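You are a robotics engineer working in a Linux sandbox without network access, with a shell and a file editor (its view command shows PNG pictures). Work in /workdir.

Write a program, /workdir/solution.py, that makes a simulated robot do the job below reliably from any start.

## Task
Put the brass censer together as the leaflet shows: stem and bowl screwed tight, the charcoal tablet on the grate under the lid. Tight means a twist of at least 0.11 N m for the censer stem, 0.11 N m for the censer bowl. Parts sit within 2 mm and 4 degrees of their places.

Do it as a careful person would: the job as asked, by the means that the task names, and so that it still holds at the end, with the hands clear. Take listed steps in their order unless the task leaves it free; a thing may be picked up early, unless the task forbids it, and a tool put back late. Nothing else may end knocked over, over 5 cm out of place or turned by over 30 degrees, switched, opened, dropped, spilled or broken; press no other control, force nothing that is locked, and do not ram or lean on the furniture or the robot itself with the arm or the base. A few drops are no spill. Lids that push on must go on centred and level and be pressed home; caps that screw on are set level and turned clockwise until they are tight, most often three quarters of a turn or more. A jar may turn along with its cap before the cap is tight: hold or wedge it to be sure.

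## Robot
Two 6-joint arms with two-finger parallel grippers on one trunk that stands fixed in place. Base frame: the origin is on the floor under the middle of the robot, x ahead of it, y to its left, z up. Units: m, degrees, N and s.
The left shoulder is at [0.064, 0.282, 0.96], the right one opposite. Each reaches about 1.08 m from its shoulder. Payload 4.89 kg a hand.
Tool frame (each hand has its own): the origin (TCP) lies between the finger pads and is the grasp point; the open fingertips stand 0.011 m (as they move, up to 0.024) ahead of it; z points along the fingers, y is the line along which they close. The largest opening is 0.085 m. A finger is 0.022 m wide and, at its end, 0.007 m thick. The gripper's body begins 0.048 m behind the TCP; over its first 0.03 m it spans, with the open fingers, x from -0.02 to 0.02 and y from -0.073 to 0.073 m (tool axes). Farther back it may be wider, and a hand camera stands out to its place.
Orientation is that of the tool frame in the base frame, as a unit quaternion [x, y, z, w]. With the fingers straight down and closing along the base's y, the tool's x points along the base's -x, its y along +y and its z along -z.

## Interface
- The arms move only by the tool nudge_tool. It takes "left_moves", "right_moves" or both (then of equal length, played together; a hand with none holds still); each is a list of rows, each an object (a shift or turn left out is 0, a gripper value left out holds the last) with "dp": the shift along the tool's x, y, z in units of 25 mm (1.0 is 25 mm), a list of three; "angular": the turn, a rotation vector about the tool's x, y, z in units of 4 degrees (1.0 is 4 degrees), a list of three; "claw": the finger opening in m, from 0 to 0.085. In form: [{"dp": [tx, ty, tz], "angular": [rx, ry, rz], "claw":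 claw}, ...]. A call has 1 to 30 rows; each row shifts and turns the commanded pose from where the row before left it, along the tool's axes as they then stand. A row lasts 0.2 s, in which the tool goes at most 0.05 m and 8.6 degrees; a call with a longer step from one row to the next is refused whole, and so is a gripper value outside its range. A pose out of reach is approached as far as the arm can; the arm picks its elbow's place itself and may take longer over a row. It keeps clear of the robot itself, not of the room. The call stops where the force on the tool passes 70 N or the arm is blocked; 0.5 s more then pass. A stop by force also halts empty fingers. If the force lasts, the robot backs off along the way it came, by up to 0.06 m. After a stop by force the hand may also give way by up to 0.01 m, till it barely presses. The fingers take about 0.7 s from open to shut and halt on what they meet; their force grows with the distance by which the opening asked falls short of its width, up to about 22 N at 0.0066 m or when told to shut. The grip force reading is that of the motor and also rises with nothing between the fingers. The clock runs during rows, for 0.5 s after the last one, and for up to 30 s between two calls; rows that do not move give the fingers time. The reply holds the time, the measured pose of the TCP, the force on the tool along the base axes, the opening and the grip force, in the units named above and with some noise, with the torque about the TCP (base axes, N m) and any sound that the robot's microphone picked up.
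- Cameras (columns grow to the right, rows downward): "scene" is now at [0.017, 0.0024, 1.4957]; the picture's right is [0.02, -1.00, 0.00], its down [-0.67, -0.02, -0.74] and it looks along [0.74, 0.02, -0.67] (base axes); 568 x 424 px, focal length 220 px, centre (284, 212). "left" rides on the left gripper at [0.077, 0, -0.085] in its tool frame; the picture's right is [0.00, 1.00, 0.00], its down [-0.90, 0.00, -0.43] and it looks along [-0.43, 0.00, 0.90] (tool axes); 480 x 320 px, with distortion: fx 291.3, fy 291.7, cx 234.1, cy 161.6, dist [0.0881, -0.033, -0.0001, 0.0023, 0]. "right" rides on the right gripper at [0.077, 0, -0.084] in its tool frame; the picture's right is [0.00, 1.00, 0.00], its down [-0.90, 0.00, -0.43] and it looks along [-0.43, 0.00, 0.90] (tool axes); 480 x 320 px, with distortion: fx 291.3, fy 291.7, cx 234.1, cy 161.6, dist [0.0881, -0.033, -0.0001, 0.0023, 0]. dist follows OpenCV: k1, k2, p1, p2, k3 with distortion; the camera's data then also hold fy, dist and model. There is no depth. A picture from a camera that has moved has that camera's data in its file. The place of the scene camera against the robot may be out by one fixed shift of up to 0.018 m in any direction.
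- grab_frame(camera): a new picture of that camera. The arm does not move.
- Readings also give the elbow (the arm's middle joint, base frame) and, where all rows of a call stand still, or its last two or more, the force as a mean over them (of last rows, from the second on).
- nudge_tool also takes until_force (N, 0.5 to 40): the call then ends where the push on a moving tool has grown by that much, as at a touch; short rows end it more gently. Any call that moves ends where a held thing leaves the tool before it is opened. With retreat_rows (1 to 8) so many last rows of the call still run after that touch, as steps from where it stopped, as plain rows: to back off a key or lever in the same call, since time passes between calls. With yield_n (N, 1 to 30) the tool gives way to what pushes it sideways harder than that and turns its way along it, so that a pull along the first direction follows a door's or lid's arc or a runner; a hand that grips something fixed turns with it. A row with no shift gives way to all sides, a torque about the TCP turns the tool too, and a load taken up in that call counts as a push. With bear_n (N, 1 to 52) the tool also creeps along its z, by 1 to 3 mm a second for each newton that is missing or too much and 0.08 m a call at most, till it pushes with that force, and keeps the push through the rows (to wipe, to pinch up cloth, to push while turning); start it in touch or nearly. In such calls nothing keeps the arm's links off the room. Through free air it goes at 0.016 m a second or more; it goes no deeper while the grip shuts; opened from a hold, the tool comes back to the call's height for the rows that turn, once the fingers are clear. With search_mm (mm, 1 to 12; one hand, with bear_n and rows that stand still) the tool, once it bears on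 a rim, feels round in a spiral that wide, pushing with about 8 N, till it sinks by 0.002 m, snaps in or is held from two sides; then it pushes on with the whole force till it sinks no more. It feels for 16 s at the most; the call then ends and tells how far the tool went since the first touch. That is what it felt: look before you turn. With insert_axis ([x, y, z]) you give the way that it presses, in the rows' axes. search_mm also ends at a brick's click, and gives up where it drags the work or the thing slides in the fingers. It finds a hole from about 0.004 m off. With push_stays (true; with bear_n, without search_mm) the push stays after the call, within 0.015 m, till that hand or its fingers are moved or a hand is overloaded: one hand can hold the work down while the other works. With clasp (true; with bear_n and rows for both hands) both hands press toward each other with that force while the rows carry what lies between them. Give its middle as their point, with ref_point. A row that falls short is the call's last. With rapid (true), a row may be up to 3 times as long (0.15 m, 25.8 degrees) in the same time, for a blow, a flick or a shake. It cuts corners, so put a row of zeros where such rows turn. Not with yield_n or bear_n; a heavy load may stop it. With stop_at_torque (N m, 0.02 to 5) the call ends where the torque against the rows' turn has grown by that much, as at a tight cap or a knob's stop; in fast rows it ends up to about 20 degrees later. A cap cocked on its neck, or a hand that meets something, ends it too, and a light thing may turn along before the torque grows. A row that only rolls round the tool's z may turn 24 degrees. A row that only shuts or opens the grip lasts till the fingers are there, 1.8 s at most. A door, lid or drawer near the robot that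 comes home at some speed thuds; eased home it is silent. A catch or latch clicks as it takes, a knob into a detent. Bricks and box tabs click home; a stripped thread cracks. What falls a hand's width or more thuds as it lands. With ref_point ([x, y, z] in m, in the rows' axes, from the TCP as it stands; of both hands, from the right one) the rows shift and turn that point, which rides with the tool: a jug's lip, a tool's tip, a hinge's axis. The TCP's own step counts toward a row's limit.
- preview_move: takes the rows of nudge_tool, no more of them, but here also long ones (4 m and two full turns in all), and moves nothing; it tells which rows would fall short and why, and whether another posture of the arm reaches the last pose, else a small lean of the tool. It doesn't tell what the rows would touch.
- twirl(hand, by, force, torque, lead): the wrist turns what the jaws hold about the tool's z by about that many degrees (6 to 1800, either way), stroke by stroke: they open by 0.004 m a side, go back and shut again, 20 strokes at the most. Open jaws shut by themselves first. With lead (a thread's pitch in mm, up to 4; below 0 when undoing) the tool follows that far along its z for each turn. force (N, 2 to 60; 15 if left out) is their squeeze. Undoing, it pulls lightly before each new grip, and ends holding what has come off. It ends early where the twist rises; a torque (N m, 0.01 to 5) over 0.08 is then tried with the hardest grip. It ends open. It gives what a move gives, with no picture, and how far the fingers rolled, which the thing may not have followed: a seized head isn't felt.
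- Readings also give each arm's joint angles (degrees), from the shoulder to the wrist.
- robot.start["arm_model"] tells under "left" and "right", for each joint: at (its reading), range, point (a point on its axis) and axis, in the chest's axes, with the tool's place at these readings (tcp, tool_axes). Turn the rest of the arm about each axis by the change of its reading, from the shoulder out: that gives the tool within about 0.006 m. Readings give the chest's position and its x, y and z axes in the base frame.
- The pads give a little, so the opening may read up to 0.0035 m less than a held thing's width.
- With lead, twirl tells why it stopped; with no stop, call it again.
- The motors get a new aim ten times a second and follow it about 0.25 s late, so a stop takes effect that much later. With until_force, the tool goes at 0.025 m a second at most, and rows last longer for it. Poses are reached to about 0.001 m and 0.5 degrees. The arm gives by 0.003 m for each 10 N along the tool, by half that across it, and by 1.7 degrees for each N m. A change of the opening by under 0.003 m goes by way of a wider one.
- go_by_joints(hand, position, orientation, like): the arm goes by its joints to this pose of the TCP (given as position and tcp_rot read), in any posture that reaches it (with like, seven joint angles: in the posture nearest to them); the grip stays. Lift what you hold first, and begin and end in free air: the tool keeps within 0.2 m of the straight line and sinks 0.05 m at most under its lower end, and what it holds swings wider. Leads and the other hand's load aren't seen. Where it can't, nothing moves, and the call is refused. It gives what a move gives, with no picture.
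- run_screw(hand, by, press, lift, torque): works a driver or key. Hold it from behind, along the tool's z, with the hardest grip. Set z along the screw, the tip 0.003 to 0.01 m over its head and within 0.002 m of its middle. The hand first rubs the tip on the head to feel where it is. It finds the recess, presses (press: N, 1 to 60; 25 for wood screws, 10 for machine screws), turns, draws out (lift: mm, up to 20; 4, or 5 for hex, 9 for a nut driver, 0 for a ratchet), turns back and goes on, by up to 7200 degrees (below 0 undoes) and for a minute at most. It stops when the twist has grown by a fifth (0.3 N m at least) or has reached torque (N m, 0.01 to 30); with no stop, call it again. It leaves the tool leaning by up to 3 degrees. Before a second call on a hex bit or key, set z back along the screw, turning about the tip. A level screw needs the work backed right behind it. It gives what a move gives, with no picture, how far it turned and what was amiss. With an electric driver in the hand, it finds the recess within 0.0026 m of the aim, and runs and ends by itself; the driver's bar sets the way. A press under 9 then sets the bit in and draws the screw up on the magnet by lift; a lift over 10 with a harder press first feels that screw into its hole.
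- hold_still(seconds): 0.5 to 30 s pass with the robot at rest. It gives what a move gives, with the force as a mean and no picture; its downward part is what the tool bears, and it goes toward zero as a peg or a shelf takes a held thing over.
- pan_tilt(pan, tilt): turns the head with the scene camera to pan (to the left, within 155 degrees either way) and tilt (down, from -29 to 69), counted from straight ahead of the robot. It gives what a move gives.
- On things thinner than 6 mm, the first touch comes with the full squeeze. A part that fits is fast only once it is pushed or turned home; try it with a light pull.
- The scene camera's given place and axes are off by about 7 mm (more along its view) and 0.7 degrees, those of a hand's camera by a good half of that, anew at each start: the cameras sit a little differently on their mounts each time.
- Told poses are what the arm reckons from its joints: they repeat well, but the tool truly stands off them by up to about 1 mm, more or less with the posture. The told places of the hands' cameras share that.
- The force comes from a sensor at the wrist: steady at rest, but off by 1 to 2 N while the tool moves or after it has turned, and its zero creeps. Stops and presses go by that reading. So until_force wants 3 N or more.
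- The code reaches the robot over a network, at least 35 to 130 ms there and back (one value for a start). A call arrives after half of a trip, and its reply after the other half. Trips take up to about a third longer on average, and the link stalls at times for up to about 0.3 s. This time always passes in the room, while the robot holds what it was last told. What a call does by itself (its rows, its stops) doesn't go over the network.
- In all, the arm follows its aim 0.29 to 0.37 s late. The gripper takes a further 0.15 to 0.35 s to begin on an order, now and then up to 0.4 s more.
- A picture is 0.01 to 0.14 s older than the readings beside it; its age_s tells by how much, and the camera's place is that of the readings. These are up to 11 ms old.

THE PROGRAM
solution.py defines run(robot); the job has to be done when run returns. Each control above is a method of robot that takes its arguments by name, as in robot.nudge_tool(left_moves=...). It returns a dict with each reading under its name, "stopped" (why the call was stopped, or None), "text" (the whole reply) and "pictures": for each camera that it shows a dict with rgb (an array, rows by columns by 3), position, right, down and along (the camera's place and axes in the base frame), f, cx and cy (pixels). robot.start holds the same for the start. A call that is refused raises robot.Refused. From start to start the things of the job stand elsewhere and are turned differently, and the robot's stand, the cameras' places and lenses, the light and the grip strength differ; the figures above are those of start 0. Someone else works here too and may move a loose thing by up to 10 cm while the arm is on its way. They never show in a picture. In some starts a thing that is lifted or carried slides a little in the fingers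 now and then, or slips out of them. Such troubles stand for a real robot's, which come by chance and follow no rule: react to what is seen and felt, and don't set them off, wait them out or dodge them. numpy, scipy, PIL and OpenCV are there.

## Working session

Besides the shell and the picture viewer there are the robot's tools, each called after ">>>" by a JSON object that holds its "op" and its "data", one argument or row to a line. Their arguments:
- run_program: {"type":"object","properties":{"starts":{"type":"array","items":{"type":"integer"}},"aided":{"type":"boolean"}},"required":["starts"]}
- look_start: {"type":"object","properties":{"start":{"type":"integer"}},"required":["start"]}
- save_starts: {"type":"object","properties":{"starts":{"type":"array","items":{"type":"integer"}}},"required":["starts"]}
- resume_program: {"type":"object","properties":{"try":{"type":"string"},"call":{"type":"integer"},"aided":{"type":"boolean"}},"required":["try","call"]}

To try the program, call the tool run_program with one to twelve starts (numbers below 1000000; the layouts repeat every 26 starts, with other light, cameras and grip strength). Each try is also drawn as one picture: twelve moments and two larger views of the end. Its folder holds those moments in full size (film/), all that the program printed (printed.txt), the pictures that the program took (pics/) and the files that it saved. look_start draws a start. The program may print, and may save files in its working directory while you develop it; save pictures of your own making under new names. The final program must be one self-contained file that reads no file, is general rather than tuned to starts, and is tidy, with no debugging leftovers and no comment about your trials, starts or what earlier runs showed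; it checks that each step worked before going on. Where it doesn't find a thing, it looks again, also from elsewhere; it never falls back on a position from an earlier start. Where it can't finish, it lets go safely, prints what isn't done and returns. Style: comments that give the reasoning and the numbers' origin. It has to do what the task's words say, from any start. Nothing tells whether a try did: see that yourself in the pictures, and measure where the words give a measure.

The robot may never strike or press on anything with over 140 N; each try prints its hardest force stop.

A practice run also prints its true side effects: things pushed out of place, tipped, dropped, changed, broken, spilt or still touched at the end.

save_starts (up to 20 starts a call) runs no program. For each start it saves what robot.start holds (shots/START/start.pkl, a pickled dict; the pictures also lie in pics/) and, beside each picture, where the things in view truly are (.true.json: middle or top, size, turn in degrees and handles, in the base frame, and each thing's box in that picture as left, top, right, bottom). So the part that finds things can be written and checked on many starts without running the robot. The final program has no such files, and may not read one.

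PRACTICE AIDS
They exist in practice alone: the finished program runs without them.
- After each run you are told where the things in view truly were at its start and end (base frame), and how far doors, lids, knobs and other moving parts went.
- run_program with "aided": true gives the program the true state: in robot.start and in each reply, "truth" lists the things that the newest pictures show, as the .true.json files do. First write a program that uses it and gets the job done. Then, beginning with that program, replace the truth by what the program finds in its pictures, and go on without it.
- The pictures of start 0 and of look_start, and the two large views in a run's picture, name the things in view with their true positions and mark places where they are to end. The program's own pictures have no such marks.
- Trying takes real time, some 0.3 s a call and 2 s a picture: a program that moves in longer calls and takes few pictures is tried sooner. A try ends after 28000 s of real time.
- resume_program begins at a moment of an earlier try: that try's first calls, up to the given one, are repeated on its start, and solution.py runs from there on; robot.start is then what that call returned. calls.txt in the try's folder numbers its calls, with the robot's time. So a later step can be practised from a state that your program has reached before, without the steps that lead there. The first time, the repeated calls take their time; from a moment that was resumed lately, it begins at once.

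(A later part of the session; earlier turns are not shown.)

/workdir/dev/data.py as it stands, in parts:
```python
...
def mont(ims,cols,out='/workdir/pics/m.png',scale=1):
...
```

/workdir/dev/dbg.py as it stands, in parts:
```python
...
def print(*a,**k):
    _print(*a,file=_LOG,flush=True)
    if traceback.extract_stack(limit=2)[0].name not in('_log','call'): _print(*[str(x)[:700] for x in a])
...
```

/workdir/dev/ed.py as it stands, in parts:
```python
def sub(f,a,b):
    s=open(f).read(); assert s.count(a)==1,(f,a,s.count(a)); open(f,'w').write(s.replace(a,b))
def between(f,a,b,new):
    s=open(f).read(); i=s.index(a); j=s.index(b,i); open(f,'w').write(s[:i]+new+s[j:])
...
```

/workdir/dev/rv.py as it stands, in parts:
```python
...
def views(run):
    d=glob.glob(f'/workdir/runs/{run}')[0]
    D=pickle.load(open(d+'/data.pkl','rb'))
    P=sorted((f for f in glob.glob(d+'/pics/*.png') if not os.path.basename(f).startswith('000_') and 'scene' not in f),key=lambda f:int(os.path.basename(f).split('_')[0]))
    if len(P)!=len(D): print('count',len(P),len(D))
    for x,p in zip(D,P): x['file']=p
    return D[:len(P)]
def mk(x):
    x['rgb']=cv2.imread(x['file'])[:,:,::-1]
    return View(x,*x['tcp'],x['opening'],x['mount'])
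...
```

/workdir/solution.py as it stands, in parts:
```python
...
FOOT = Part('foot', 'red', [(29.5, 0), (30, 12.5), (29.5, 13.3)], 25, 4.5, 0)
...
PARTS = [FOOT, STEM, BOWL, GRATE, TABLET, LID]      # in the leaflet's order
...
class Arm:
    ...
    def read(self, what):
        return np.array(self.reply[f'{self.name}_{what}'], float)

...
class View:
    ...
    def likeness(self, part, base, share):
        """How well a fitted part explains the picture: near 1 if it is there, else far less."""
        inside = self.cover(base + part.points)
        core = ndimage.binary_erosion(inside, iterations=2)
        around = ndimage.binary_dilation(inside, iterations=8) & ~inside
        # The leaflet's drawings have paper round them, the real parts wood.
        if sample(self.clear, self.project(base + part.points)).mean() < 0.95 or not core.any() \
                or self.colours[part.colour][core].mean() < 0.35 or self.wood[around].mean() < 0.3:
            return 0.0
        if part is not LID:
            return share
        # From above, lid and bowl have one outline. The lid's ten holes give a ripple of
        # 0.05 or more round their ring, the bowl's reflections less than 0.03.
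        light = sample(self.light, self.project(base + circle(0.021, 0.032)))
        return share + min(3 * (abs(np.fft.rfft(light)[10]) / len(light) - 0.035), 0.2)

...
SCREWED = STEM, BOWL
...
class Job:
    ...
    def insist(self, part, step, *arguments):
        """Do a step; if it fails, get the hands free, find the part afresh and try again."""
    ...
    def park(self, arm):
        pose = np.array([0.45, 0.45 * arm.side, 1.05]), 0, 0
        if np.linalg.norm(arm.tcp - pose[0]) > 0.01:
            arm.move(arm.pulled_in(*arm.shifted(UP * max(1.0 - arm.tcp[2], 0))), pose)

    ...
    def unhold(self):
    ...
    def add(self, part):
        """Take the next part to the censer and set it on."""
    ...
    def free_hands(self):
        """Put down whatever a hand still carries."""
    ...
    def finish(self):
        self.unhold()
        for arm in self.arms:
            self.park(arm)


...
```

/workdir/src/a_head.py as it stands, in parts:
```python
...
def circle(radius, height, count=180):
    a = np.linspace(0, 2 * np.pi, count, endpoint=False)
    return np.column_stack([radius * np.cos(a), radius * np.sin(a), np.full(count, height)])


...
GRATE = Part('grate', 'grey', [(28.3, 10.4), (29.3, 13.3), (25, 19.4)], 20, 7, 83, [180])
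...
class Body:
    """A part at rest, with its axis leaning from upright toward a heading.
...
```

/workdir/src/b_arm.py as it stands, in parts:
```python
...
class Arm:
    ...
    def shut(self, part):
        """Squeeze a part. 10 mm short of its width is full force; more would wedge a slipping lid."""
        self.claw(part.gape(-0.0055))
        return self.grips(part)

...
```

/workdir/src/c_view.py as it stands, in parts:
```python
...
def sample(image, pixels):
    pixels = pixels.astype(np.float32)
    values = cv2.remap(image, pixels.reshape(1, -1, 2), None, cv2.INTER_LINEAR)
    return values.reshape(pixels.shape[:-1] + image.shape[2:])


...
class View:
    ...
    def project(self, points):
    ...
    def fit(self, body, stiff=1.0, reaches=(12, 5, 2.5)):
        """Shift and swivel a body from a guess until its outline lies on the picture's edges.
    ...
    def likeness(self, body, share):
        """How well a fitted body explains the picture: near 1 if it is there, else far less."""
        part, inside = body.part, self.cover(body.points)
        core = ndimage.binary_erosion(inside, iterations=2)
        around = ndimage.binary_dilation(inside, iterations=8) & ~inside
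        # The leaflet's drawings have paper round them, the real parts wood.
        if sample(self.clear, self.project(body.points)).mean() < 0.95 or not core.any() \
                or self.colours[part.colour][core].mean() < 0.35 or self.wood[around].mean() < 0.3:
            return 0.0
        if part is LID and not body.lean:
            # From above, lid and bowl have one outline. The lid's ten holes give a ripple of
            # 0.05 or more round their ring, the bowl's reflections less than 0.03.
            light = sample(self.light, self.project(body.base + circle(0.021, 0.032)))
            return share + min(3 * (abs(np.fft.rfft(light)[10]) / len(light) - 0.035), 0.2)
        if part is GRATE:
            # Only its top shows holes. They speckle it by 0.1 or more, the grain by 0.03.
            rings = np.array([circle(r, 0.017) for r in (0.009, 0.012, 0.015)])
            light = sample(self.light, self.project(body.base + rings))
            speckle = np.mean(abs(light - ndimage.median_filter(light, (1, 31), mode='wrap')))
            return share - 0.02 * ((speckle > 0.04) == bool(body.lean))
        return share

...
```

```bash
cd /workdir; cat src/d_bench.py
```

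```text
# ------------------------------------------------------------------------------- the table

class Table:
    """The table's height and a map of it, from views that have the parts sighted in them."""

    CELL = 0.005

    def __init__(self, height, views, sightings):
        self.height = height
        x, y = np.mgrid[0.4:1.2:self.CELL, -0.7:0.7:self.CELL]     # all within the arms' reach
        self.cells = np.dstack([x, y, np.full_like(x, height)])
        free = np.zeros(x.shape, bool)
        for view, seen in zip(views, sightings):
            free |= np.array([sample(view.bare * view.clear, row) > 0.5
                              for row in view.project(self.cells)])
            for part, body in seen.items():     # with its shadow, which leaves when it does
                free |= apart(self.cells, body.base) < part.radius + 0.025
        patches, _ = ndimage.label(ndimage.binary_opening(ndimage.median_filter(free, 5),
                                                          np.ones((5, 5))))
        if not patches.any():
            raise Trouble('no table in sight')
        self.free = patches == np.bincount(patches[patches > 0]).argmax()
        self.room = ndimage.distance_transform_edt(self.free) * self.CELL
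        # What has free table before it is clutter, such as the leaflet; the rest is off the edge.
        clutter = np.maximum.accumulate(self.free) & ~self.free
        clutter = ndimage.binary_opening(clutter, np.ones((3, 3)))
        self.from_clutter = ndimage.distance_transform_edt(~clutter) * self.CELL

    def at(self, grid, points):
        """The value of one of the maps under these points."""
        index = np.round((points[..., :2] - self.cells[0, 0, :2]) / self.CELL).astype(int)
        index = np.clip(index, 0, np.array(grid.shape) - 1)
        return grid[index[..., 0], index[..., 1]]

    def under(self, point, height=0.0):
        return np.append(point[:2], self.height + height)

    def front(self, y):
        """The x of the front edge; the median over a stretch of it bridges shadows."""
        near = (abs(self.cells[0, :, 1] - y) < 0.15) & self.free.any(0)
        return np.median(self.cells[self.free.argmax(0)[near], 0, 0]) if near.any() else 0.0


# ---------------------------------------------------------------------- handling loose parts

HOVER = 0.065       # over the gripping height: the fingertips then clear the tallest part
TILTS = 0, 10, 20, 30, 38, 45       # beyond 45 the hand's camera would meet the table
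TRIES = 6


class Bench:
    """The two arms and what is on the table: finds, picks up, carries and sets down parts."""

    def __init__(self, robot):
        self.arms = [Arm(robot, 'left'), Arm(robot, 'right')]
        self.worker, self.holder = self.arms
        self.table = None
        self.loose = {}         # the body of each loose part, as it was last seen
        self.dropped = set()    # the parts that have slipped, and so may lie anyhow
        self.built = []         # the parts of the censer so far
        self.site = None        # a point on the censer's axis
        self.holding = False    # whether the holder is down at the foot

    def seat(self, part):
        """The part as it sits in the censer."""
        return Body(part, self.table.under(self.site, part.seat))

    # ---- looking

    def survey(self):
        """Photograph the table with both hands, set the cameras right and map it."""
        views = []
        self.park(self.holder)
        for arm in self.arms:
            own = []
            for x, y, tilt in ((0.56, 0.2, 0), (0.76, 0.2, 0), (0.82, 0.15, 20),
                               (0.76, 0.05, 0), (0.66, -0.05, 0)):
                arm.move((np.array([x, y * arm.side, 1.05]), 0, tilt), opening=OPEN)
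                own.append(arm.view())
                mount = find_mount(own, arm.mount) if len(own) >= 3 else None
                if mount is not None:
                    break
            else:
                raise Trouble(f'the {arm.name} camera does not show the fingers clearly')
            arm.mount = mount
            for view in own:
                view.remount(mount)
            views += own
            self.park(arm)
        # A usual table's height is near enough to find the parts; their sizes then correct it.
        height = 0.75
        for _ in range(2):
            sightings = [view.sightings(height) for view in views]
            levels = [view.fit(body, stiff=0.01)[0].base[2] for view, seen in zip(views, sightings)
                      for part, body in seen.items() if part.radius > 0.02]
            if not levels:
                raise Trouble('no part in sight')
            height = np.median(levels)
        self.table = Table(height, views, sightings)
        for part in PARTS:
            seen = [each[part] for each in sightings if part in each]
            if seen:        # the sighting that agrees best with the others
                self.loose[part] = min(seen, key=lambda a: sum(apart(a.base, b.base) for b in seen))

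    def look(self, arm):
        """Take a picture and note the loose parts in it."""
        view = arm.view()
        seen = {part: body for part, body in view.sightings(
            self.table.height, PARTS[len(self.built):], self.dropped).items()
            if not self.built or apart(body.middle, self.site) > 0.03
            and not self.hidden_by_censer(view, body)}
        if self.built:      # a part that slipped over the censer may have stayed on top of it
            for part in self.dropped.intersection(PARTS[len(self.built):][:1]) - set(seen):
                body = view.sightings(self.seat(part).base[2] + 0.004, [part]).get(part)
                if body and apart(body.base, self.site) < 0.025:
                    seen[part] = body
        self.loose = {part: old for part, old in self.loose.items()
                      if all(apart(old.base, new.base) > 0.02 for new in seen.values())} | seen
        return view

    def hidden_by_censer(self, view, body):
        """Whether the censer is in the line of sight, so that what was seen is a part of it."""
        sight = np.linspace(body.middle, view.eye, 100)
        return any(gaps(sight, np.array([self.seat(part).cylinder()])).min() < 0
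                   for part in self.built)

    def find(self, part):
        """The body of a loose part. If its place is not known, search the table from above."""
        if part in self.loose:
            return self.loose[part]
        for arm in self.worker, self.holder:
            if arm is self.holder:
                self.unhold()
            spots = [(x, y, tilt) for x, tilt in ((0.6, 0), (0.72, 0), (0.82, 15))
                     for y in (-0.2, -0.04, 0.12, 0.28)]
            poses = [arm.pulled_in(self.table.under((x, y), 0.22), 0, tilt) for x, y, tilt in spots]
            if self.built:      # and close up from two sides, as the censer hides what is near it
                poses += [arm.pulled_in(self.table.under(self.site, 0.2), yaw, 0) for yaw in (90, -90)]
            while poses:
                poses.sort(key=lambda pose: -apart(pose[0], arm.tcp))
                self.travel(arm, poses.pop(), OPEN)
                self.look(arm)
                if part in self.loose:
                    return self.loose[part]
        raise Trouble('not found on the table')

    # ---- keeping clear of things

    def obstacles(self, but=None):
        """Upright cylinders (x, y, radius, top) round the parts and the holder."""
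        bodies = [body for part, body in self.loose.items() if part is not but]
        rows = [body.cylinder() for body in bodies + [self.seat(part) for part in self.built]]
        if self.holding:        # fingers, linkage, body and wrist, by their distance from the TCP
            for back, radius, top in ((0.01, 0.05, 0.04), (0.06, 0.07, 0.07), (0.12, 0.05, 0.115),
                                      (0.18, 0.05, 0.13), (0.25, 0.07, 0.19)):
                x, y, _ = self.holder.tcp - back * self.holder.tool[:, 2]
                rows.append((x, y, radius, self.table.height + top))
        return np.array(rows).reshape(-1, 4)

    def park(self, arm):
        pose = np.array([0.45, 0.45 * arm.side, 1.05]), 0, 0
        if np.linalg.norm(arm.tcp - pose[0]) > 0.01:
            arm.move(arm.pulled_in(*arm.shifted(UP * max(1.0 - arm.tcp[2], 0))), pose)

    def detour(self, part, start, goal):
        """A point to carry a part by, such that it would fall on free table if it slipped.

        A stretch over other things or near the table's edge counts sixfold.
        """
        ways = np.vstack([(start + goal) / 2, self.table.cells[::6, ::6].reshape(-1, 3)])
        cost = np.zeros(len(ways))
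        for end in start, goal:
            track = np.linspace(end, ways, 30)
            room = np.minimum(gaps(track * LEVEL, self.obstacles()).min(-1, initial=1),
                              self.table.at(self.table.room, track) - 0.02)
            cost += apart(end, ways) * np.mean(1 + 5 * (room < part.radius + 0.01), 0)
        cost[1:] += 0.01 + (self.table.at(self.table.from_clutter, ways[1:]) < 0.13)
        return ways[cost.argmin()]

    def travel(self, arm, goal, opening=None):
        """Go up, across and down to the goal, 12 mm clear of everything; a load stays low."""
        if not self.holding:        # nothing else keeps the two hands apart
            self.park(self.holder if arm is self.worker else self.worker)
        shape, obstacles = hand_points(opening or arm.read('opening')), self.obstacles()
        a, b = np.hstack(arm.pose()), np.hstack(goal)
        corners, floor = [a, b], max(a[2], b[2])
        if arm.load:
            via = self.detour(arm.load, a[:3], b[:3])
            share = (apart(a, via) + 1e-6) / (apart(a, via) + apart(via, b) + 2e-6)
            corners.insert(1, np.append(via[:2], (a + share * (b - a))[2:]))
            shape, floor = np.vstack([shape, arm.cargo]), min(a[2], b[2])
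        stages = [arm.pulled_in(np.append(stage[:2], floor), *stage[3:])
                  for p, q in zip(corners, corners[1:]) for stage in np.linspace(
                      p, q, int(max(apart(p, q) / 0.025, np.linalg.norm((q - p)[3:]) / 8)) + 2)]
        lifts = []
        for tcp, yaw, tilt in stages:
            points = tcp + shape @ tool_axes(yaw, tilt).T
            ground = np.where(gaps(points * LEVEL, obstacles) < 0.012, obstacles[:, 3], 0)
            lifts.append(max(0, *ground.max(1, initial=self.table.height) + 0.012 - points[:, 2]))
        way = [arm.pulled_in(tcp + lift * UP, yaw, tilt)
               for (tcp, yaw, tilt), lift in zip(stages, ndimage.maximum_filter1d(lifts, 3))]
        # The corners are given twice, as the arm cuts them otherwise.
        arm.move(way[0], *way, way[-1], goal, step=0.03, opening=opening)

    # ---- picking up

    def choose_grip(self, arm, body, tilts=TILTS, yaws=None):
        """The best way for this arm's fingers round the body: (cost, yaw, tilt).

        Tilting gains reach. The cost counts degrees of tilt, 4 for each mm that the hand's
        clearance falls short of 15 mm, and a little for a wound wrist.
        """
        shape, obstacles = hand_points(body.part.gape()), self.obstacles(but=body.part)
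        obstacles = obstacles[apart(obstacles, body.base) > 0.005]
        heading = arm.heading(body.base)
        winds = range(-150, 151, 15) if yaws is None else (np.array(yaws) - heading + 180) % 360 - 180
        best = np.inf, 0, 0
        for tilt, wound in itertools.product(tilts, sorted(winds, key=abs)):
            cost = abs(tilt) + abs(wound) / 20
            pose = grip_pose(body, heading + wound, tilt)
            if cost < best[0] and arm.reaches(*pose) and arm.reaches(*hover_pose(pose)):
                points = np.vstack([hover_pose(pose, share)[0] + shape @ tool_axes(*pose[1:]).T
                                    for share in (0, 0.5)])
                room = min(self.table.at(self.table.from_clutter, points).min(),
                           gaps(points, obstacles).min(initial=1))
                best = min(best, (cost + 4000 * max(0.015 - room, 0), *pose[1:]))
        return best

    def handier(self, part):
        """The arm that gets at a part better; the worker unless it is 15 degrees worse off."""
        body = self.find(part)
        return min(self.arms, key=lambda arm: self.choose_grip(arm, body)[0]
                   + 15 * (arm is self.holder))

    def approach(self, arm, part, tilts=TILTS):
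        """Hover over a loose part and measure it. Someone may move it meanwhile, so look again."""
        for _ in range(TRIES):
            known = self.find(part)
            cost, yaw, tilt = self.choose_grip(arm, known, tilts)
            if cost == np.inf:
                raise Trouble(f'out of the {arm.name} arm\'s reach')
            self.travel(arm, hover_pose(grip_pose(known, yaw, tilt)), part.gape())
            del self.loose[part]
            view = self.look(arm)
            if part in self.loose and apart(self.loose[part].base, known.base) < 0.012:
                body = self.loose[part] = view.fit(self.loose[part], stiff=0.3)[0]
                # From so near, a standing part's size gives the table's height to 1 mm.
                if not body.lean and abs(body.base[2] - self.table.height) < 0.008:
                    self.table.height = body.base[2]
                return body
        raise Trouble('is not where it was seen')

    def grip(self, arm, body):
        """From above the body: lower the open fingers round it, centre them, shut and lift."""
        part, (_, yaw, tilt) = body.part, arm.pose()
        if arm.feel(grip_pose(body, yaw, tilt), 6, 0.005):
            raise Trouble('the fingers met something on the way down')
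        near, share = arm.view().fit(body, stiff=3)
        if share > 0.45 and apart(near.base, body.base) < 0.005:
            body = near
        elif not body.lean:
            raise Trouble('is not between the fingers')
        arm.home_in(grip_pose(body, yaw, tilt)[0])
        if not arm.shut(part):
            raise Trouble('the fingers missed it')
        del self.loose[part]
        tcp, tool = arm.measured()
        arm.load, arm.grasp = part, (body.base - tcp) @ tool * [1, 0, 1]    # the fingers centre it
        arm.cargo = (np.vstack([body.points[::10], body.base]) - tcp) @ tool
        arm.move(arm.pulled_in(*arm.shifted(UP * 0.02)), step=0.01)
        if not body.lean:
            self.check_load(arm)

    def pick(self, arm, part, tilts=TILTS):
        body = self.approach(arm, part, tilts)
        if body.lean:
            raise Trouble('has fallen over')
        self.grip(arm, body)

    def check_load(self, arm):
        """See that the part sits in the fingers as it was gripped; the fit repeats to 0.5 mm."""
        if not arm.grips(arm.load):
            raise Trouble('slipped out of the fingers')
        view = arm.view()
        expected = Body(arm.load, view.tcp + view.tool @ arm.grasp)
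        body, share = view.fit(expected, stiff=10, reaches=(5, 2.5))
        if share < 0.45 or np.linalg.norm(body.base - expected.base) > 0.0012:
            raise Trouble('slid in the fingers')

    # ---- setting down

    def elbow_room(self, points, but=None):
        """Distance of these points from the nearest loose part."""
        return np.min([apart(points, body.base) for part, body in self.loose.items()
                       if part is not but] + [np.ones(points.shape[:-1])], 0)

    def spare_place(self, arm, tilt, yaws=None):
        """A free place close by, where this arm can set its load and the worker take it upright."""
        cells = self.table.cells[::4, ::4].reshape(-1, 3)
        # A hand round a part takes up 0.07 to each side, round the censer it needs more.
        room = np.min([self.table.at(self.table.room, cells) - 0.08, apart(cells, self.site) - 0.16,
                       self.elbow_room(cells) - 0.12, 0.86 - apart(cells, self.worker.root)], 0)
        order = np.argsort(apart(cells, arm.tcp) - 20 * np.minimum(room, 0))
        for cell in cells[order][room[order] > -0.04]:
            if self.choose_grip(arm, Body(arm.load, cell), [tilt], yaws)[0] < abs(tilt) + 30:
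                return cell
        raise Trouble('there is no free place for it')

    def set_down(self, arm, place=None, swing=0, yaws=None):
        """Carry the load to a place on the table, swinging it by so much, and put it down."""
        tilt = arm.pose()[2] + swing
        place = self.table.under(self.spare_place(arm, tilt, yaws) if place is None else place)
        cost, yaw, _ = self.choose_grip(arm, Body(arm.load, place), [tilt], yaws)
        if cost == np.inf:
            raise Trouble(f'its place is out of the {arm.name} arm\'s reach')
        tool = tool_axes(yaw, tilt)
        lowest = (arm.cargo @ tool.T)[:, 2].min()
        self.travel(arm, (place - tool @ arm.grasp * LEVEL + (0.012 - lowest) * UP, yaw, tilt))
        self.put_down(arm)

    def put_down(self, arm):
        """Lower the load until the table bears it, let go and see how it stands."""
        points = hand_points(arm.read('opening')) @ arm.tool.T + arm.tcp
        arm.feel(arm.shifted(UP * (self.table.height - points[:, 2].min())), 4, 0.002)
        self.let_go(arm)
        self.look(arm)

    def let_go(self, arm):
        arm.claw(arm.load.gape())
        arm.load = None
        arm.move(arm.pulled_in(*hover_pose(arm.pose())), step=0.015)

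    def fetch(self, part):
        """Move a part to where the worker can take it upright, clear of the site."""
        arm = self.worker if self.holding else self.handier(part)
        self.pick(arm, part)
        self.set_down(arm)

    # ---- after a slip

    def stand_up(self, part):
        """Set a part that has fallen over on its feet: grip it aslant and swing the hand over.

        The hand swings from 45 degrees, camera down, to 68 the other way. What lean is then
        left the part loses by itself; the bowl takes two goes from upside down.
        """
        for _ in range(TRIES):
            if not self.find(part).lean:
                return
            self.unhold()
            arm = self.handier(part)
            body = self.approach(arm, part)
            if not body.lean:
                return
            swing = 113 if body.lean == 180 else min(body.lean, 100)
            down = min(swing / 2, 45)
            if body.lean == 180:
                across, ways = None, [self.choose_grip(arm, body, [down])]
            else:
                across = [body.heading + 180, body.heading]
                ways = [self.choose_grip(arm, body, [tilt], [yaw])
                        for yaw, tilt in zip(across, (down, down - swing))]
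            cost, yaw, tilt = min(ways)
            cramped = cost > abs(tilt) + 50
            if cramped:     # first lay it in the open, across the arm, where the hand can tilt
                cost, yaw, tilt = self.choose_grip(arm, body, (0, 15, -15, 30, -30), across)
            if cost == np.inf:
                raise Trouble('lies out of reach')
            self.travel(arm, hover_pose(grip_pose(body, yaw, tilt)), part.gape())
            self.grip(arm, body)
            if cramped:
                self.set_down(arm, yaws=arm.heading(arm.tcp) + np.array([90, -90]))
            else:
                self.set_down(arm, swing=-swing * np.sign(tilt))
        raise Trouble('does not stand up')

    def free_hands(self):
        """Put down what a hand still carries, and lift the hands off the work."""
        for arm in self.arms:
            part = arm.load
            if part:
                self.dropped.add(part)
            if part and arm.grips(part):
                below = arm.tcp + arm.tool @ arm.grasp
                if min(gaps(below * LEVEL, self.obstacles()).min(initial=1),
                       self.table.at(self.table.room, below)) < part.radius + 0.005:
                    # It may have slid down as far as the pads are long.
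                    arm.cargo = np.vstack([arm.cargo, arm.cargo - 0.03 * UP @ arm.tool])
                    self.set_down(arm)
                else:
                    self.put_down(arm)
            elif part:
                self.let_go(arm)
                self.look(arm)
            elif arm.tcp[2] < self.table.height + 0.16 and not (self.holding and arm is self.holder):
                arm.claw(min(arm.read('opening') + 0.01, OPEN))
                arm.move(arm.pulled_in(*hover_pose(arm.pose())), step=0.015)

    # ---- holding the foot

    def hold_pose(self, site, back=0.0, up=0.0):
        """The holder's pose: pads 2.5 mm over the table, their tips just past the foot's middle.

        A tilt of 70 is flat enough to leave the worker room, and steep enough to clear the table.
        """
        yaw = -10 * self.holder.side
        return self.table.under(site, 0.0195 + up) + (0.008 + back) * tool_axes(yaw, 0)[:, 0], yaw, 70

    def hold(self):
        """The holder comes in from the front and shuts on the foot; the worker watches."""
        holder, top = self.holder, self.built[-1]
        self.travel(holder, self.hold_pose(self.site, 0.075, 0.13), OPEN)
        self.holding = True
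        if holder.feel(self.hold_pose(self.site, 0.06, 0.004), 8, 0.005):
            raise Trouble('the holder met something on its way')
        self.site = self.sight(top, [0])
        if holder.feel(self.hold_pose(self.site), 8, 0.005):
            raise Trouble('the holder met something on its way')
        if not holder.shut(FOOT):
            raise Trouble('the holder missed it')
        self.site = self.sight(top)

    def unhold(self):
        if self.holding:
            self.holder.claw(OPEN)
            self.holder.move(self.hold_pose(self.site, 0.06, 0.004), step=0.01)
            self.park(self.worker)
            self.holder.move(self.hold_pose(self.site, 0.09, 0.13), step=0.02)
            self.holding = False

    def sight(self, part, yaws=(90, -90)):
        """A point on the axis of the censer's top part, as the worker sees it from above.

        From opposite sides, errors in the part's height and the camera's mount cancel.
        """
        worker, seat = self.worker, self.seat(part)
        found = []
        for yaw in sorted(yaws, key=lambda yaw: abs(yaw - worker.pose()[1])):
            self.travel(worker, hover_pose(grip_pose(seat, yaw, 0)), 0.06)
            view = worker.view()
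            # Between the holder's black fingers the dark foot has no outline.
            body, share = view.stud(seat) if part is FOOT else view.fit(seat)
            if share < 0.45:
                raise Trouble(f'the {part.name} is not to be seen on the censer')
            found.append(body.base)
        return np.mean(found, 0)


def gaps(points, cylinders):
    """Distance of each point from each upright cylinder, below 0 inside it."""
    points = points[..., None, :]
    return np.maximum(apart(points, cylinders) - cylinders[:, 2], points[..., 2] - cylinders[:, 3])


def grip_pose(body, yaw, tilt):
    """The pose that has the pads' lowest corner at body.low, on the body's diameter."""
    sin, cos = abs(np.sin(np.radians(tilt))), np.cos(np.radians(tilt))
    tip = fingertip(2 * body.part.radius)
    back = max(tip * sin - 0.011 * cos, 0) * np.sign(tilt) * tool_axes(yaw, 0)[:, 0]
    return body.base + back + UP * (body.low + tip * cos + 0.011 * sin), yaw, tilt


def hover_pose(pose, share=1.0):
    """Above the pose, and behind it if it is tilted, so that the part stays in sight."""
    along = tool_axes(*pose[1:])[:, 2]
    return pose[0] + share * HOVER * (UP - along * LEVEL), *pose[1:]
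```

```bash
cd /workdir; cat src/e_job.py; cat dev/dbg.py dev/build.sh dev/ed.py dev/lg.sh dev/rv.py
```

```text
# --------------------------------------------------------------------------------- the job

STROKE = 135        # three of the stem's eight flutes, so that each grip on it is alike
TWIST = 0.18        # N m: well over the 0.11 asked, as the sensor is good to about 0.02


class Job(Bench):
    turned = 0      # how far the newest part has been screwed

    def assemble(self):
        self.survey()
        self.share_work()
        self.insist(self.found_censer, FOOT)
        for part in PARTS[1:]:
            self.insist(self.add, part)
            self.insist(self.screw_tight if part in SCREWED else self.centre, part)

    def insist(self, step, part):
        """Do a step; if it fails, get the hands free and try again."""
        for attempt in range(TRIES):
            try:
                if attempt:
                    self.free_hands()
                return step(part)
            except Trouble as trouble:
                print(f'{part.name}: {trouble}')
        raise Trouble(f'gave up on the {part.name}')

    # ---- arranging the table

    def share_work(self):
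        """Make the arm that reaches the parts best the worker, and bring it the others."""
        bodies = [self.insist(self.find, part) for part in PARTS]
        self.worker, self.holder = sorted(self.arms, key=lambda arm: sum(
            min(self.choose_grip(arm, body)[0], 60) for body in bodies[1:]))
        self.site = self.choose_site()
        for part in PARTS[1:]:
            self.insist(self.lay_ready, part)

    def lay_ready(self, part):
        self.stand_up(part)
        body = self.find(part)
        if apart(body.base, self.site) < 0.125 or self.handier(part) is self.holder \
                and self.choose_grip(self.worker, body)[0] > 35:
            self.fetch(part)

    def choose_site(self):
        """A place 0.07 behind the front edge: the holder's camera hangs 0.1 behind the foot."""
        sites = [self.table.under((self.table.front(y) + 0.07, y))
                 for y in np.arange(-0.25, 0.26, 0.01)]
        sites = [site for site in sites if apart(site, self.worker.root) < 0.87
                 and self.table.at(self.table.room, site + [0.04, 0, 0]) > 0.085
                 and self.table.at(self.table.from_clutter, site) > 0.12
                 and self.holder.reaches(*self.hold_pose(site))]
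        if not sites:
            raise Trouble('no place to build that both hands reach')
        return max(sites, key=lambda site: min(self.elbow_room(site, FOOT), 0.17)
                   - 0.05 * abs(site[1] - 0.05 * self.worker.side))

    def found_censer(self, foot):
        """Stand the foot on the site and have the holder grip it."""
        self.unhold()
        self.built = []
        if apart(self.find(foot).base, self.site) > 0.006:
            arm = self.handier(foot)
            self.site = self.choose_site()
            self.pick(arm, foot, [tilt for tilt in TILTS
                                  if self.choose_grip(arm, self.seat(foot), [tilt])[0] < np.inf])
            self.set_down(arm, self.site)
        if apart(self.find(foot).base, self.site) > 0.01:
            raise Trouble('is not where it was set down')
        self.site = self.loose.pop(foot).base
        self.built = [foot]
        self.hold()

    # ---- building

    def add(self, part):
        """Take the next part to the censer and set it on."""
        worker = self.worker
        self.stand_up(part)
        cost, _, tilt = self.choose_grip(worker, self.find(part))
        if cost > tilt + 50 or not self.holder.grips(FOOT):     # the holder may be in the way
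            self.unhold()
        if cost > tilt + 50 or tilt and part in SCREWED:        # screwing needs an upright hand
            self.fetch(part)
        if not self.holding:
            self.hold()
        self.pick(worker, part, [0] if part in SCREWED else TILTS)
        seat, tilt = self.seat(part), worker.pose()[2]
        yaw = self.stroke_pose(part)[1] if part in SCREWED else self.choose_grip(worker, seat, [tilt])[1]
        top = self.seat(self.built[-1]).base + self.built[-1].height * UP
        self.travel(worker, (top + 0.015 * UP - tool_axes(yaw, tilt) @ worker.grasp, yaw, tilt))
        self.check_load(worker)
        if part in SCREWED:
            self.set_on_stud(part, top)
        # Caught on a rim, a part would stand 3 mm (tablet) or 6 mm too high.
        elif self.lower(top, top[2] - seat.base[2]) < 0.0022:
            self.let_go(worker)
        else:
            raise Trouble('does not go down to its seat')
        self.built.append(part)

    def lower(self, target, depth):
        """Lead the load's base through the target and on by that depth, until it bears.

        Returns how far it stays short. At 5 mm/s the arm's lag adds only 3 N to the touch.
        """
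        worker = self.worker
        _, yaw, tilt = worker.pose()
        tcp = target - worker.tool @ worker.grasp
        if not worker.feel((tcp + 0.003 * UP, yaw, tilt), 5, 0.004):
            worker.home_in(tcp, 0.0005)
            worker.feel(worker.shifted(-UP * (depth + 0.009)), 5, 0.001)
        if not worker.grips(worker.load):
            raise Trouble('slipped out of the fingers')
        return worker.read('position')[2] - tcp[2] + depth

    def centre(self, part):
        """See that a laid part is on the axis; if not, two squeezes crosswise bring it there."""
        worker = self.worker
        at = self.sight(part)
        if apart(at, self.site) > 0.0012:
            for yaw in (45, -45):
                pose = grip_pose(self.seat(part), yaw, 0)
                if worker.feel(pose, 6, 0.005, part.gape()):
                    raise Trouble('lies in the way of the fingers')
                worker.home_in(pose[0], 0.0005)
                worker.shut(part)
                worker.claw(part.gape())
            at = self.sight(part)
        if apart(at, self.site) > 0.0015:
            raise Trouble('sits off centre')
        if part is GRATE:       # it has 0.5 mm of play, which the parts on it share half way
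            self.site = (self.site + at) / 2

    # ---- screwing

    def set_on_stud(self, part, top):
        """Find the stud with the part's bore, and give it a first stroke so that it stays."""
        # The bore takes the stud from 0.8 mm off, and the thread begins 3.5 mm down.
        for aside in [0, 0, *circle(0.0009, 0, 6), *circle(0.0018, 0, 10)]:
            if self.lower(top + aside, 0.0035) < 0.0019:
                self.turned = 0
                self.stroke(part)
                self.worker.load = None
                return
        raise Trouble('does not go onto its stud')

    def stroke_pose(self, part):
        """Where a stroke begins, so that the fingers stay off the holder's side throughout."""
        return grip_pose(self.seat(part), self.holder.pose()[1] + STROKE / 2, 0)

    def stroke(self, part):
        """Turn clockwise, pressing with about 5 N (2 N a mm), and open; tells if it met the seat.

        The thread is four turns long. Over its last 45 degrees the twist rises to 0.2 N m, and
        then it ends hard, so the last 90 degrees go slowly enough to stop in time.
        """
        worker = self.worker
        tcp, first, _ = worker.shifted(-0.0022 * UP)
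        fast = np.clip(4 * 360 - 90 - self.turned, 0, STROKE)
        met = worker.send(worker.rows([(tcp, first, 0), (tcp, first - fast, 0)], swing=15),
                          stop_at_torque=0.2)
        if not met and fast < STROKE - 5:
            met = worker.send(worker.rows([(tcp, first - STROKE, 0)], swing=4.6),
                              stop_at_torque=0.06)
        self.turned += first - worker.pose()[1]
        worker.send(worker.rows([worker.shifted(0.002 * UP * (not met))])
                    + [{'claw': part.gape(0.0055)}])
        return bool(met)

    def screw_tight(self, part):
        """Turn the part down its stud, stroke by stroke, and tighten it."""
        worker, pose = self.worker, self.stroke_pose(part)
        met = False
        while self.turned < 6 * 360:
            worker.move((pose[0], worker.pose()[1], 0), pose, step=0.01, swing=20)
            worker.home_in(pose[0], 0.001)
            if not worker.shut(part):
                raise Trouble('came off its stud')
            if not met:
                met = self.stroke(part)
            elif self.tighten(part) > TWIST - 0.035:
                self.site = self.sight(part)
                return
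            else:
                met = False
        raise Trouble('its thread does not take')

    def tighten(self, part):
        """Turn on in small steps up to TWIST, then open; returns the twist that it bore.

        The sensor's zero drifts with the wrist's roll, so it is read before and after.
        """
        worker = self.worker
        readings = [worker.read('wrist_torque')[2]]
        while readings[-1] - readings[0] < TWIST and len(readings) < 50:
            tcp, yaw, _ = worker.pose()
            worker.send(worker.rows([(tcp, yaw - 1, 0)]) + [{}])
            readings.append(worker.read('wrist_torque')[2])
        worker.claw(part.gape(0.0055))
        self.turned += len(readings)
        return max(readings) - worker.read('wrist_torque')[2]

    def finish(self):
        self.unhold()
        for arm in self.arms:
            self.park(arm)


def run(robot):
    job = Job(robot)
    try:
        job.assemble()
        print('The censer is together.')
    except (Trouble, robot.Refused) as trouble:
        missing = ', '.join(part.name for part in PARTS if part not in job.built)
        print(f'Stopped: {trouble}. Not fitted: {missing}.')
    job.finish()


# ---- development logging (not part of the final program)
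import sys, pickle, functools, traceback
_TN=dict(zip(PARTS,['censer foot','censer stem','censer bowl','censer grate','charcoal tablet','pierced lid']))
_LOG=open('log.txt','w'); _print=print
def print(*a,**k):
    _print(*a,file=_LOG,flush=True)
    if traceback.extract_stack(limit=2)[0].name not in('_log','call'): _print(*[str(x)[:700] for x in a])
_D=[]; _T={}; _S={'clock':0,'n':0}
def _f(x):
    if isinstance(x,Part) or isinstance(x,Arm): return x.name
    if isinstance(x,Body): return x.part.name+_f(x.base)+(' L%d H%d'%(x.lean,x.heading) if x.lean else '')
    if isinstance(x,View): return 'v%d'%getattr(x,'idx',-1)
    if isinstance(x,np.ndarray): return str(np.round(x*1000,1).tolist())
    if isinstance(x,(float,np.floating)): return '%.4g'%x
    if isinstance(x,(tuple,list)): return '('+' '.join(map(_f,x))+')'
    if isinstance(x,dict): return '{'+' '.join(_f(k)+':'+_f(v) for k,v in x.items())+'}'
    return str(x)[:150]
def _log(*a): print('%6.1f #%d'%(_S['clock'],_S['n']),*map(_f,a),flush=True)
def _wrap(cls,name,pre=False):
    if not hasattr(cls,name): return
    f=getattr(cls,name)
    @functools.wraps(f)
    def g(self,*a,**k):
        if pre: _log('>>',name,*a,k or '')
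        r=f(self,*a,**k)
        if not pre: _log(name,*a,'->',r)
        return r
    setattr(cls,name,g)
for _n in('pick','fetch','set_down','hold','unhold','add','free_hands','put_down','centre','grip'): _wrap(Job,_n,True)
for _n in('lower','tighten','choose_site','sight','stroke'): _wrap(Job,_n)
_fit=View.fit
def fit(self,body,*a,**k):
    r=_fit(self,body,*a,**k); who=sys._getframe(1).f_code.co_name
    if who not in('sightings','<listcomp>','survey'): _log('  fit',who,self,body,'d',r[0].base-body.base,r[1])
    return r
_look=Bench.look
def look(self,arm):
    o=dict(self.loose); v=_look(self,arm)
    _log('  look',v,[b for p,b in self.loose.items() if p not in o or apart(b.base,o[p].base)>.006 or b.lean!=o[p].lean],['-'+p.name for p in o if p not in self.loose]); return v
Bench.look=look
View.fit=fit
_wrap(View,'stud')
_ARMS=[]; _ai=Arm.__init__
def _init(s,*a): _ai(s,*a); _ARMS.append(s)
Arm.__init__=_init
_view=Arm.view
def view(self):
    v=_view(self); v.idx=len(_D)
    _D.append(dict({k:x for k,x in _S['pic'].items() if k!='rgb'},call=_S['n'],hand=self.name,tcp=(v.tcp,v.tool),opening=float(v.opening),mount=self.mount,truth=dict(_T),load=self.load and self.load.name,grasp=self.grasp,who=[s.name for s in traceback.extract_stack(limit=5)]))
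    return v
Arm.view=view
class _Robot:
    def __init__(s,r): s.r=r; s.start=r.start; s.Refused=r.Refused
    def __getattr__(s,n):
        def call(**k):
            r=getattr(s.r,n)(**k); _S['n']+=1; _S['clock']=r.get('clock',_S['clock'])
            ex={a:b for a,b in r.items() if not a.startswith(('left','right','chest','head')) and a not in('text','pictures','truth','clock','arm_model') and b}
            if n=='grab_frame': _S['pic']=r['pictures'][k['camera']]
            h='left' if 'left_moves' in k else 'right'
            if n=='nudge_tool': print('      .',_S['n'],h[0],len(k[h+'_moves']),r[h+'_position'],r[h+'_joint angles'][-1],r[h+'_wrist_force'],r[h+'_wrist_torque'][2],r[h+'_opening'],r[h+'_grasp_force'])
            if ex: _log('   !',{a:str(b)[:75] for a,b in ex.items() if not a.startswith('stopped ')})
            for t in r.get('truth') or []:
                o=_T.get(t['name'])
                if t['name'] in _TN.values() and n=='grab_frame' and (not o or o['centre']!=t['centre'] or o['tilt']!=t['tilt']): _log('   truth',t['name'],str(t['centre']),t['yaw'],t['tilt'])
                _T[t['name']]=t
                for a in _ARMS:
                    if a.load and _TN[a.load]==t['name'] and a.name+'_position' in r:
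                        R=Rotation.from_quat(r[a.name+'_tcp_rot']).as_matrix()
                        _log('   inhand',a.load,(np.array(t['centre'])-r[a.name+'_position']-UP*a.load.height/2)@R-a.grasp,t['tilt'])
            return r
        return call
_run=run
def run(robot):
    try: _run(_Robot(robot))
    except Exception as e: _print(traceback.format_exc(),file=_LOG); print('CRASH',repr(e)[:100])
    finally:
        pickle.dump(_D,open('data.pkl','wb')); _log('END')
#!/bin/sh
cd /workdir; cat src/[a-z]_*.py > solution.py
[ "$1" = final ] || cat dev/dbg.py "$@" >> solution.py
python -m py_compile solution.py
def sub(f,a,b):
    s=open(f).read(); assert s.count(a)==1,(f,a,s.count(a)); open(f,'w').write(s.replace(a,b))
def between(f,a,b,new):
    s=open(f).read(); i=s.index(a); j=s.index(b,i); open(f,'w').write(s[:i]+new+s[j:])
H,A,V,B,J,D=['/workdir/'+x for x in('src/a_head.py','src/b_arm.py','src/c_view.py','src/d_bench.py','src/e_job.py','dev/dbg.py')]
#!/bin/sh
grep -v '^      \.\|truth\|inhand\|  !\|stroke .* False' /workdir/runs/$1/log.txt | cut -c1-${2:-130}
from load import *
import os
def views(run):
    d=glob.glob(f'/workdir/runs/{run}')[0]
    D=pickle.load(open(d+'/data.pkl','rb'))
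    P=sorted((f for f in glob.glob(d+'/pics/*.png') if not os.path.basename(f).startswith('000_') and 'scene' not in f),key=lambda f:int(os.path.basename(f).split('_')[0]))
    if len(P)!=len(D): print('count',len(P),len(D))
    for x,p in zip(D,P): x['file']=p
    return D[:len(P)]
def mk(x):
    x['rgb']=cv2.imread(x['file'])[:,:,::-1]
    return View(x,*x['tcp'],x['opening'],x['mount'])
def over(v,p,b,K=2.5,t='',N=320):
    u=v.project(b+[0,0,p.height/2]); M=np.array([[K,0,N/2-K*u[0]],[0,K,N/2-K*u[1]]]); im=cv2.warpAffine(v.rgb.astype(np.uint8),M,(N,N),flags=cv2.INTER_CUBIC)
    px=v.project(b+p.points); px=px[(px@NORMALS.T).argmax(0)]; e,ok=v.edges(px,p.colour,4)
    for q in px: cv2.circle(im,tuple(np.round(K*q+M[:,2]).astype(int)),1,(0,255,0),-1)
    for q in e[ok]: cv2.circle(im,tuple(np.round(K*q+M[:,2]).astype(int)),1,(255,0,0),-1)
    cv2.putText(im,t,(2,12),0,.45,(0,255,0)); return im
def lab(x,t):
    im=cv2.imread(x['file'])[:,:,::-1].copy(); cv2.putText(im,t,(2,14),0,.5,(0,255,0)); return im
```

```bash
cd /workdir; cat dev/load.py dev/v9.py dev/v10.py dev/data.py; ls runs | tail -40; ls runs/$(ls runs | tail -1)
```

```text
import glob
exec(''.join(open(f).read() for f in sorted(glob.glob('/workdir/src/[a-z]_*.py'))))
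from data import *
np.set_printoptions(precision=2,suppress=True,linewidth=200)
TN=dict(zip(PARTS,['censer foot','censer stem','censer bowl','censer grate','charcoal tablet','pierced lid']))
from rv import *
cal=pickle.load(open('cal2.pkl','rb'))[0]
def old(s):
    D=data(s); M={}
    for d in D:
        if d['hand'] not in M:
            t,R=d['tcp']; A=np.column_stack([d[k] for k in ('right','down','along')]); told=np.append((d['position']-t)@R,Rotation.from_matrix(R.T@A).as_rotvec())
            M[d['hand']]=find_mount([View(e,*e['tcp'],.0852,told) for e in D if e['hand']==d['hand']][:4],told)
    return [(d,View(d,*d['tcp'],.0852,M[d['hand']])) for d in D]
if __name__=='__main__':
  G=[Part('grate','grey',p,20,7,83) for p in([(29,14),(25.6,20)],[(29,13),(29,14),(25.3,19.8)],[(29,6),(29,14),(25.6,20)])]
  F=[Part('foot','red',p,25,7,83) for p in([(30,12.5),(29.5,13.3)],)]
  for g in G: TN[g]=TN[GRATE]
  for g in F: TN[g]=TN[FOOT]
  E={p:[] for p in PARTS+G+F}
  for s in S:
    sv={}
    for d,v in old(s):
        for p in E:
            if TN[p] not in d['seen']: continue
            c=np.array([*d['truth'][TN[p]]['centre'][:2],0.74])
            if sample(v.clear,v.project(c+p.points)).mean()<0.95: continue
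            b,sh=v.fit(p,c,0.01)
            if np.linalg.norm(c-v.eye)<0.25: E[p].append([*(b-c)*1e3,sh])
            elif 'hover' not in d['tag'] and p in PARTS and sh>.6: sv.setdefault(p.name,[]).append((b-c)[2]*1e3)
    print(s,{k:round(float(np.median(x)),1) for k,x in sv.items()})
  for p,e in E.items(): print(p.name,len(e),np.mean(e,0),np.std(e,0),np.min(e,0)[3])
from rv import *
import time,sys
for s in sys.argv[1:]:
    D=views(f'021_start{s}'); V=[]
    for x in D[:6]:
        x['mount']=next(y['mount'] for y in D[6:]+[x] if y['hand']==x['hand']); V.append(mk(x))
    h=.75; t=time.time()
    for _ in range(2):
        S_=[v.sightings(h) for v in V]; L=[v.fit(b,.01)[0].base[2] for v,se in zip(V,S_) for p,b in se.items() if p.radius>.02]; h=np.median(L)
    sp=[]
    for v,se in zip(V,S_):
        if GRATE in se:
            rings=np.array([circle(r,.017) for r in(.009,.012,.015)]); l=sample(v.light,v.project(se[GRATE].base+rings)); sp.append(np.mean(abs(l-ndimage.median_filter(l,(1,31),mode='wrap'))))
    print(s,round(h*1e3,1),len(L),round(time.time()-t,1),np.array(sp)*100)
import pickle,numpy as np,cv2
S=(0,1,2,3,5,7,13,14,15,20,23,25)
def data(s): return pickle.load(open(f'/workdir/runs/016_start{s}/data.pkl','rb'))
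def mont(ims,cols,out='/workdir/pics/m.png',scale=1):
    ims=[i if i.ndim==3 else np.dstack([i]*3) for i in ims]
    H=max(i.shape[0] for i in ims);W=max(i.shape[1] for i in ims)
    rows=(len(ims)+cols-1)//cols
    M=np.zeros((rows*H,cols*W,3),np.uint8)
    for k,i in enumerate(ims): M[k//cols*H:k//cols*H+i.shape[0],k%cols*W:k%cols*W+i.shape[1]]=i
    if scale!=1: M=cv2.resize(M,None,fx=scale,fy=scale,interpolation=cv2.INTER_AREA if scale<1 else cv2.INTER_CUBIC)
    cv2.imwrite(out,M[:,:,::-1])
006_start17
007_start17
008_start17
009_start17
010_start17
011_start17
012_start17
013_start17
014_start17
015_start17
016_start0
016_start1
016_start13
016_start14
016_start15
016_start2
016_start20
016_start23
016_start25
016_start3
016_start5
016_start7
017_start13
017_start14
017_start2
017_start5
018_start2
020_start17
021_start0
021_start1
021_start13
021_start14
021_start15
021_start2
021_start3
021_start4
021_start5
021_start6
021_start7
021_start8
calls.txt
data.pkl
film
film.png
log.txt
pics
printed.txt
solution.py
```

```bash
cd /workdir/dev; cat > v11.py <<'E'
from rv import *
import sys
def spk(v,b):
    rings=np.array([circle(r,.017) for r in(.009,.012,.015)]); l=sample(v.light,v.project(b.base+rings)); return np.mean(abs(l-ndimage.median_filter(l,(1,31),mode='wrap')))
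ims=[]
for s in (0,1,2,3,4,5,6,7,8,13,14,15):
    D=views(f'021_start{s}'); out=[]
    for i,x in enumerate(D):
        t=x['truth'].get('censer grate')
        if not t or t['centre'][2]>.76: continue
        x['mount']=next(y['mount'] for y in D[6:]+[x] if y['hand']==x['hand'])
        v=mk(x); b=Body(GRATE,np.array([*t['centre'][:2],.74]))
        if sample(v.clear,v.project(b.points)).mean()<.95: continue
        b,sh=v.fit(b)
        if sh<.6: continue
        d=np.linalg.norm(b.base-v.eye)
        out.append('%d:%.0f/%.1f%s'%(i,d*100,spk(v,b)*100,'*' if t['tilt']>20 else ''))
        if d<.25 and len(ims)<12:
            u=v.project(b.base+[0,0,.015]).astype(int); ims.append(cv2.resize(cv2.getRectSubPix(v.rgb.astype(np.uint8),(140,140),(float(u[0]),float(u[1]))),None,fx=1.5,fy=1.5))
    print(s,' '.join(out))
mont(ims,6)
E
python v11.py; grep -l "tilt.*1[0-9][0-9]" -r ../runs/*/printed.txt | head; for r in ../runs/0{17,18,20,21}*; do grep -H "truth censer grate" $r/log.txt 2>/dev/null| awk '$NF>20' | head -1; done
```

```text
0 1:45/6.0 4:46/8.0 6:20/16.3 7:19/13.7 8:14/15.5 9:19/14.2 26:25/12.9 27:25/13.7 32:19/14.4 33:14/17.6
1 1:44/3.9 4:46/6.4 9:19/11.2 10:13/15.2 11:19/10.7 29:35/4.1 30:19/10.7 31:13/14.9
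2 2:49/2.3 5:48/3.3
3 1:49/3.6 4:44/5.4 18:23/11.6 34:20/10.9 35:14/14.6
4 1:45/6.3 3:49/5.0 4:44/8.3 6:21/13.8 8:28/11.8 27:35/6.7 28:19/14.3 29:13/16.0
5 1:51/2.2 2:46/2.8 5:50/5.1
6 0:46/2.2 1:40/5.3 9:19/11.2 10:13/15.0 11:19/11.5 31:19/11.5 32:13/15.2
7 2:46/6.4 5:46/4.4
8 0:48/1.6 1:42/4.5 3:51/7.2 4:46/10.2 27:33/9.1 28:19/16.0 29:13/18.4
13 1:50/3.3 4:44/6.6
14 0:52/2.7 1:42/5.9 22:19/13.9 23:13/15.6
15 0:59/2.9 3:49/2.5 4:41/5.2
../runs/004_start0/printed.txt
```

View /workdir/pics/m.png

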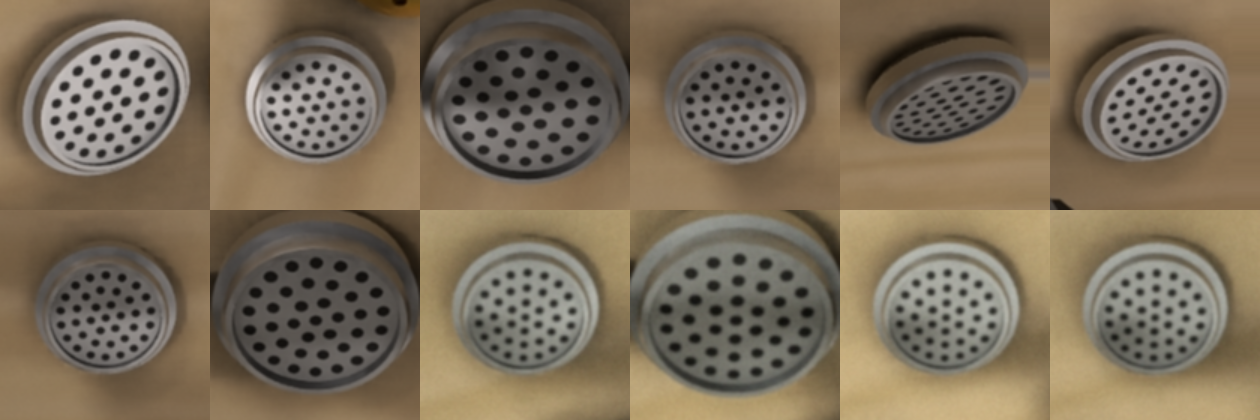

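```bash
cd /workdir/dev; cat > /tmp/e.py <<'E'
import sys; sys.path.insert(0,'/workdir/dev')
from ed import *
between(V,"            # Only its top shows holes.","        return share\n\n    def guesses",'''            # Only its top shows holes. From 0.2 away they speckle it by 0.1 or more, and blur
            # fades that with the square of the distance.
            rings = np.array([circle(r, 0.017) for r in (0.009, 0.012, 0.015)])
            light = sample(self.light, self.project(body.base + rings))
            speckle = np.mean(abs(light - ndimage.median_filter(light, (1, 31), mode='wrap')))
            holes = speckle * np.sum((body.base - self.eye) ** 2) / 0.2 ** 2 > 0.05
            return share - 0.02 * (holes == bool(body.lean))
''')
sub(A,'"""Squeeze a part. 10 mm short of its width is full force; more would wedge a slipping lid."""','"""Squeeze a part: 11 mm short of its width is full force, and no more is of use."""')
sub(J,'''class Job(Bench):
    turned = 0      # how far the newest part has been screwed

''','''class Job(Bench):
    """The steps of the leaflet."""

    def __init__(self, robot):
        super().__init__(robot)
        self.turned = 0         # how far the newest part has been screwed
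        self.done = []          # the parts that are on and have passed their check

''')
sub(J,'''        self.insist(self.found_censer, FOOT)
''','''        self.insist(self.found_censer, FOOT)
        self.done.append(FOOT)
''')
sub(J,'''else self.centre, part)
''','''else self.centre, part)
            self.done.append(part)
''')
s=open(J).read(); i=s.index('    def finish(self):')
open(J,'w').write(s[:i]+'''    # ---- the end

    def leave(self):
        """Put down what is still carried and take both hands away."""
        self.free_hands()
        self.unhold()
        for arm in self.arms:
            self.park(arm)


def run(robot):
    job = Job(robot)
    for step in job.assemble, job.leave:
        try:
            step()
        except (Trouble, robot.Refused) as trouble:
            print(f'Stopped: {trouble}.')
    for part in PARTS:
        state = 'tight' if part in SCREWED else 'in its place'
        print(f'The {part.name} is {"" if part in job.done else "not "}{state}.')
''')
E
python /tmp/e.py; sh build.sh; cd /workdir; python -m pyflakes solution.py 2>&1 | head -3; cat > dev/names.py <<'E'
import ast,builtins,sys,re
src=''.join(open(f'/workdir/src/{f}.py').read() for f in('a_head','b_arm','c_view','d_bench','e_job'))
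t=ast.parse(src)
defined=set(dir(builtins))
for n in ast.walk(t):
    if isinstance(n,(ast.FunctionDef,ast.ClassDef)): defined.add(n.name)
    if isinstance(n,ast.Name) and isinstance(n.ctx,ast.Store): defined.add(n.id)
    if isinstance(n,ast.arg): defined.add(n.arg)
    if isinstance(n,ast.alias): defined.add((n.asname or n.name).split('.')[0])
    if isinstance(n,ast.ExceptHandler) and n.name: defined.add(n.name)
print('undefined',{n.id for n in ast.walk(t) if isinstance(n,ast.Name)}-defined)
attrs={n.attr for n in ast.walk(t) if isinstance(n,ast.Attribute) and isinstance(n.ctx,ast.Store)}|defined
own=('self','arm','worker','holder','job','view','body','part','seat')
print('attr?',{n.attr for n in ast.walk(t) if isinstance(n,ast.Attribute) and isinstance(n.value,ast.Name) and n.value.id in own}-attrs)
print('unused',[n.name for n in ast.walk(t) if isinstance(n,ast.FunctionDef) and len(re.findall(r'\b'+n.name+r'\b',src))<2])
print('long',[i+1 for i,l in enumerate(src.split('\n')) if len(l)>100])
E
python dev/names.py; python --version
```

```text
python3.13: No module named pyflakes
undefined set()
attr? set()
unused ['run']
long [241, 496, 689, 767, 946, 958, 1117]
Python 3.13.15
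```

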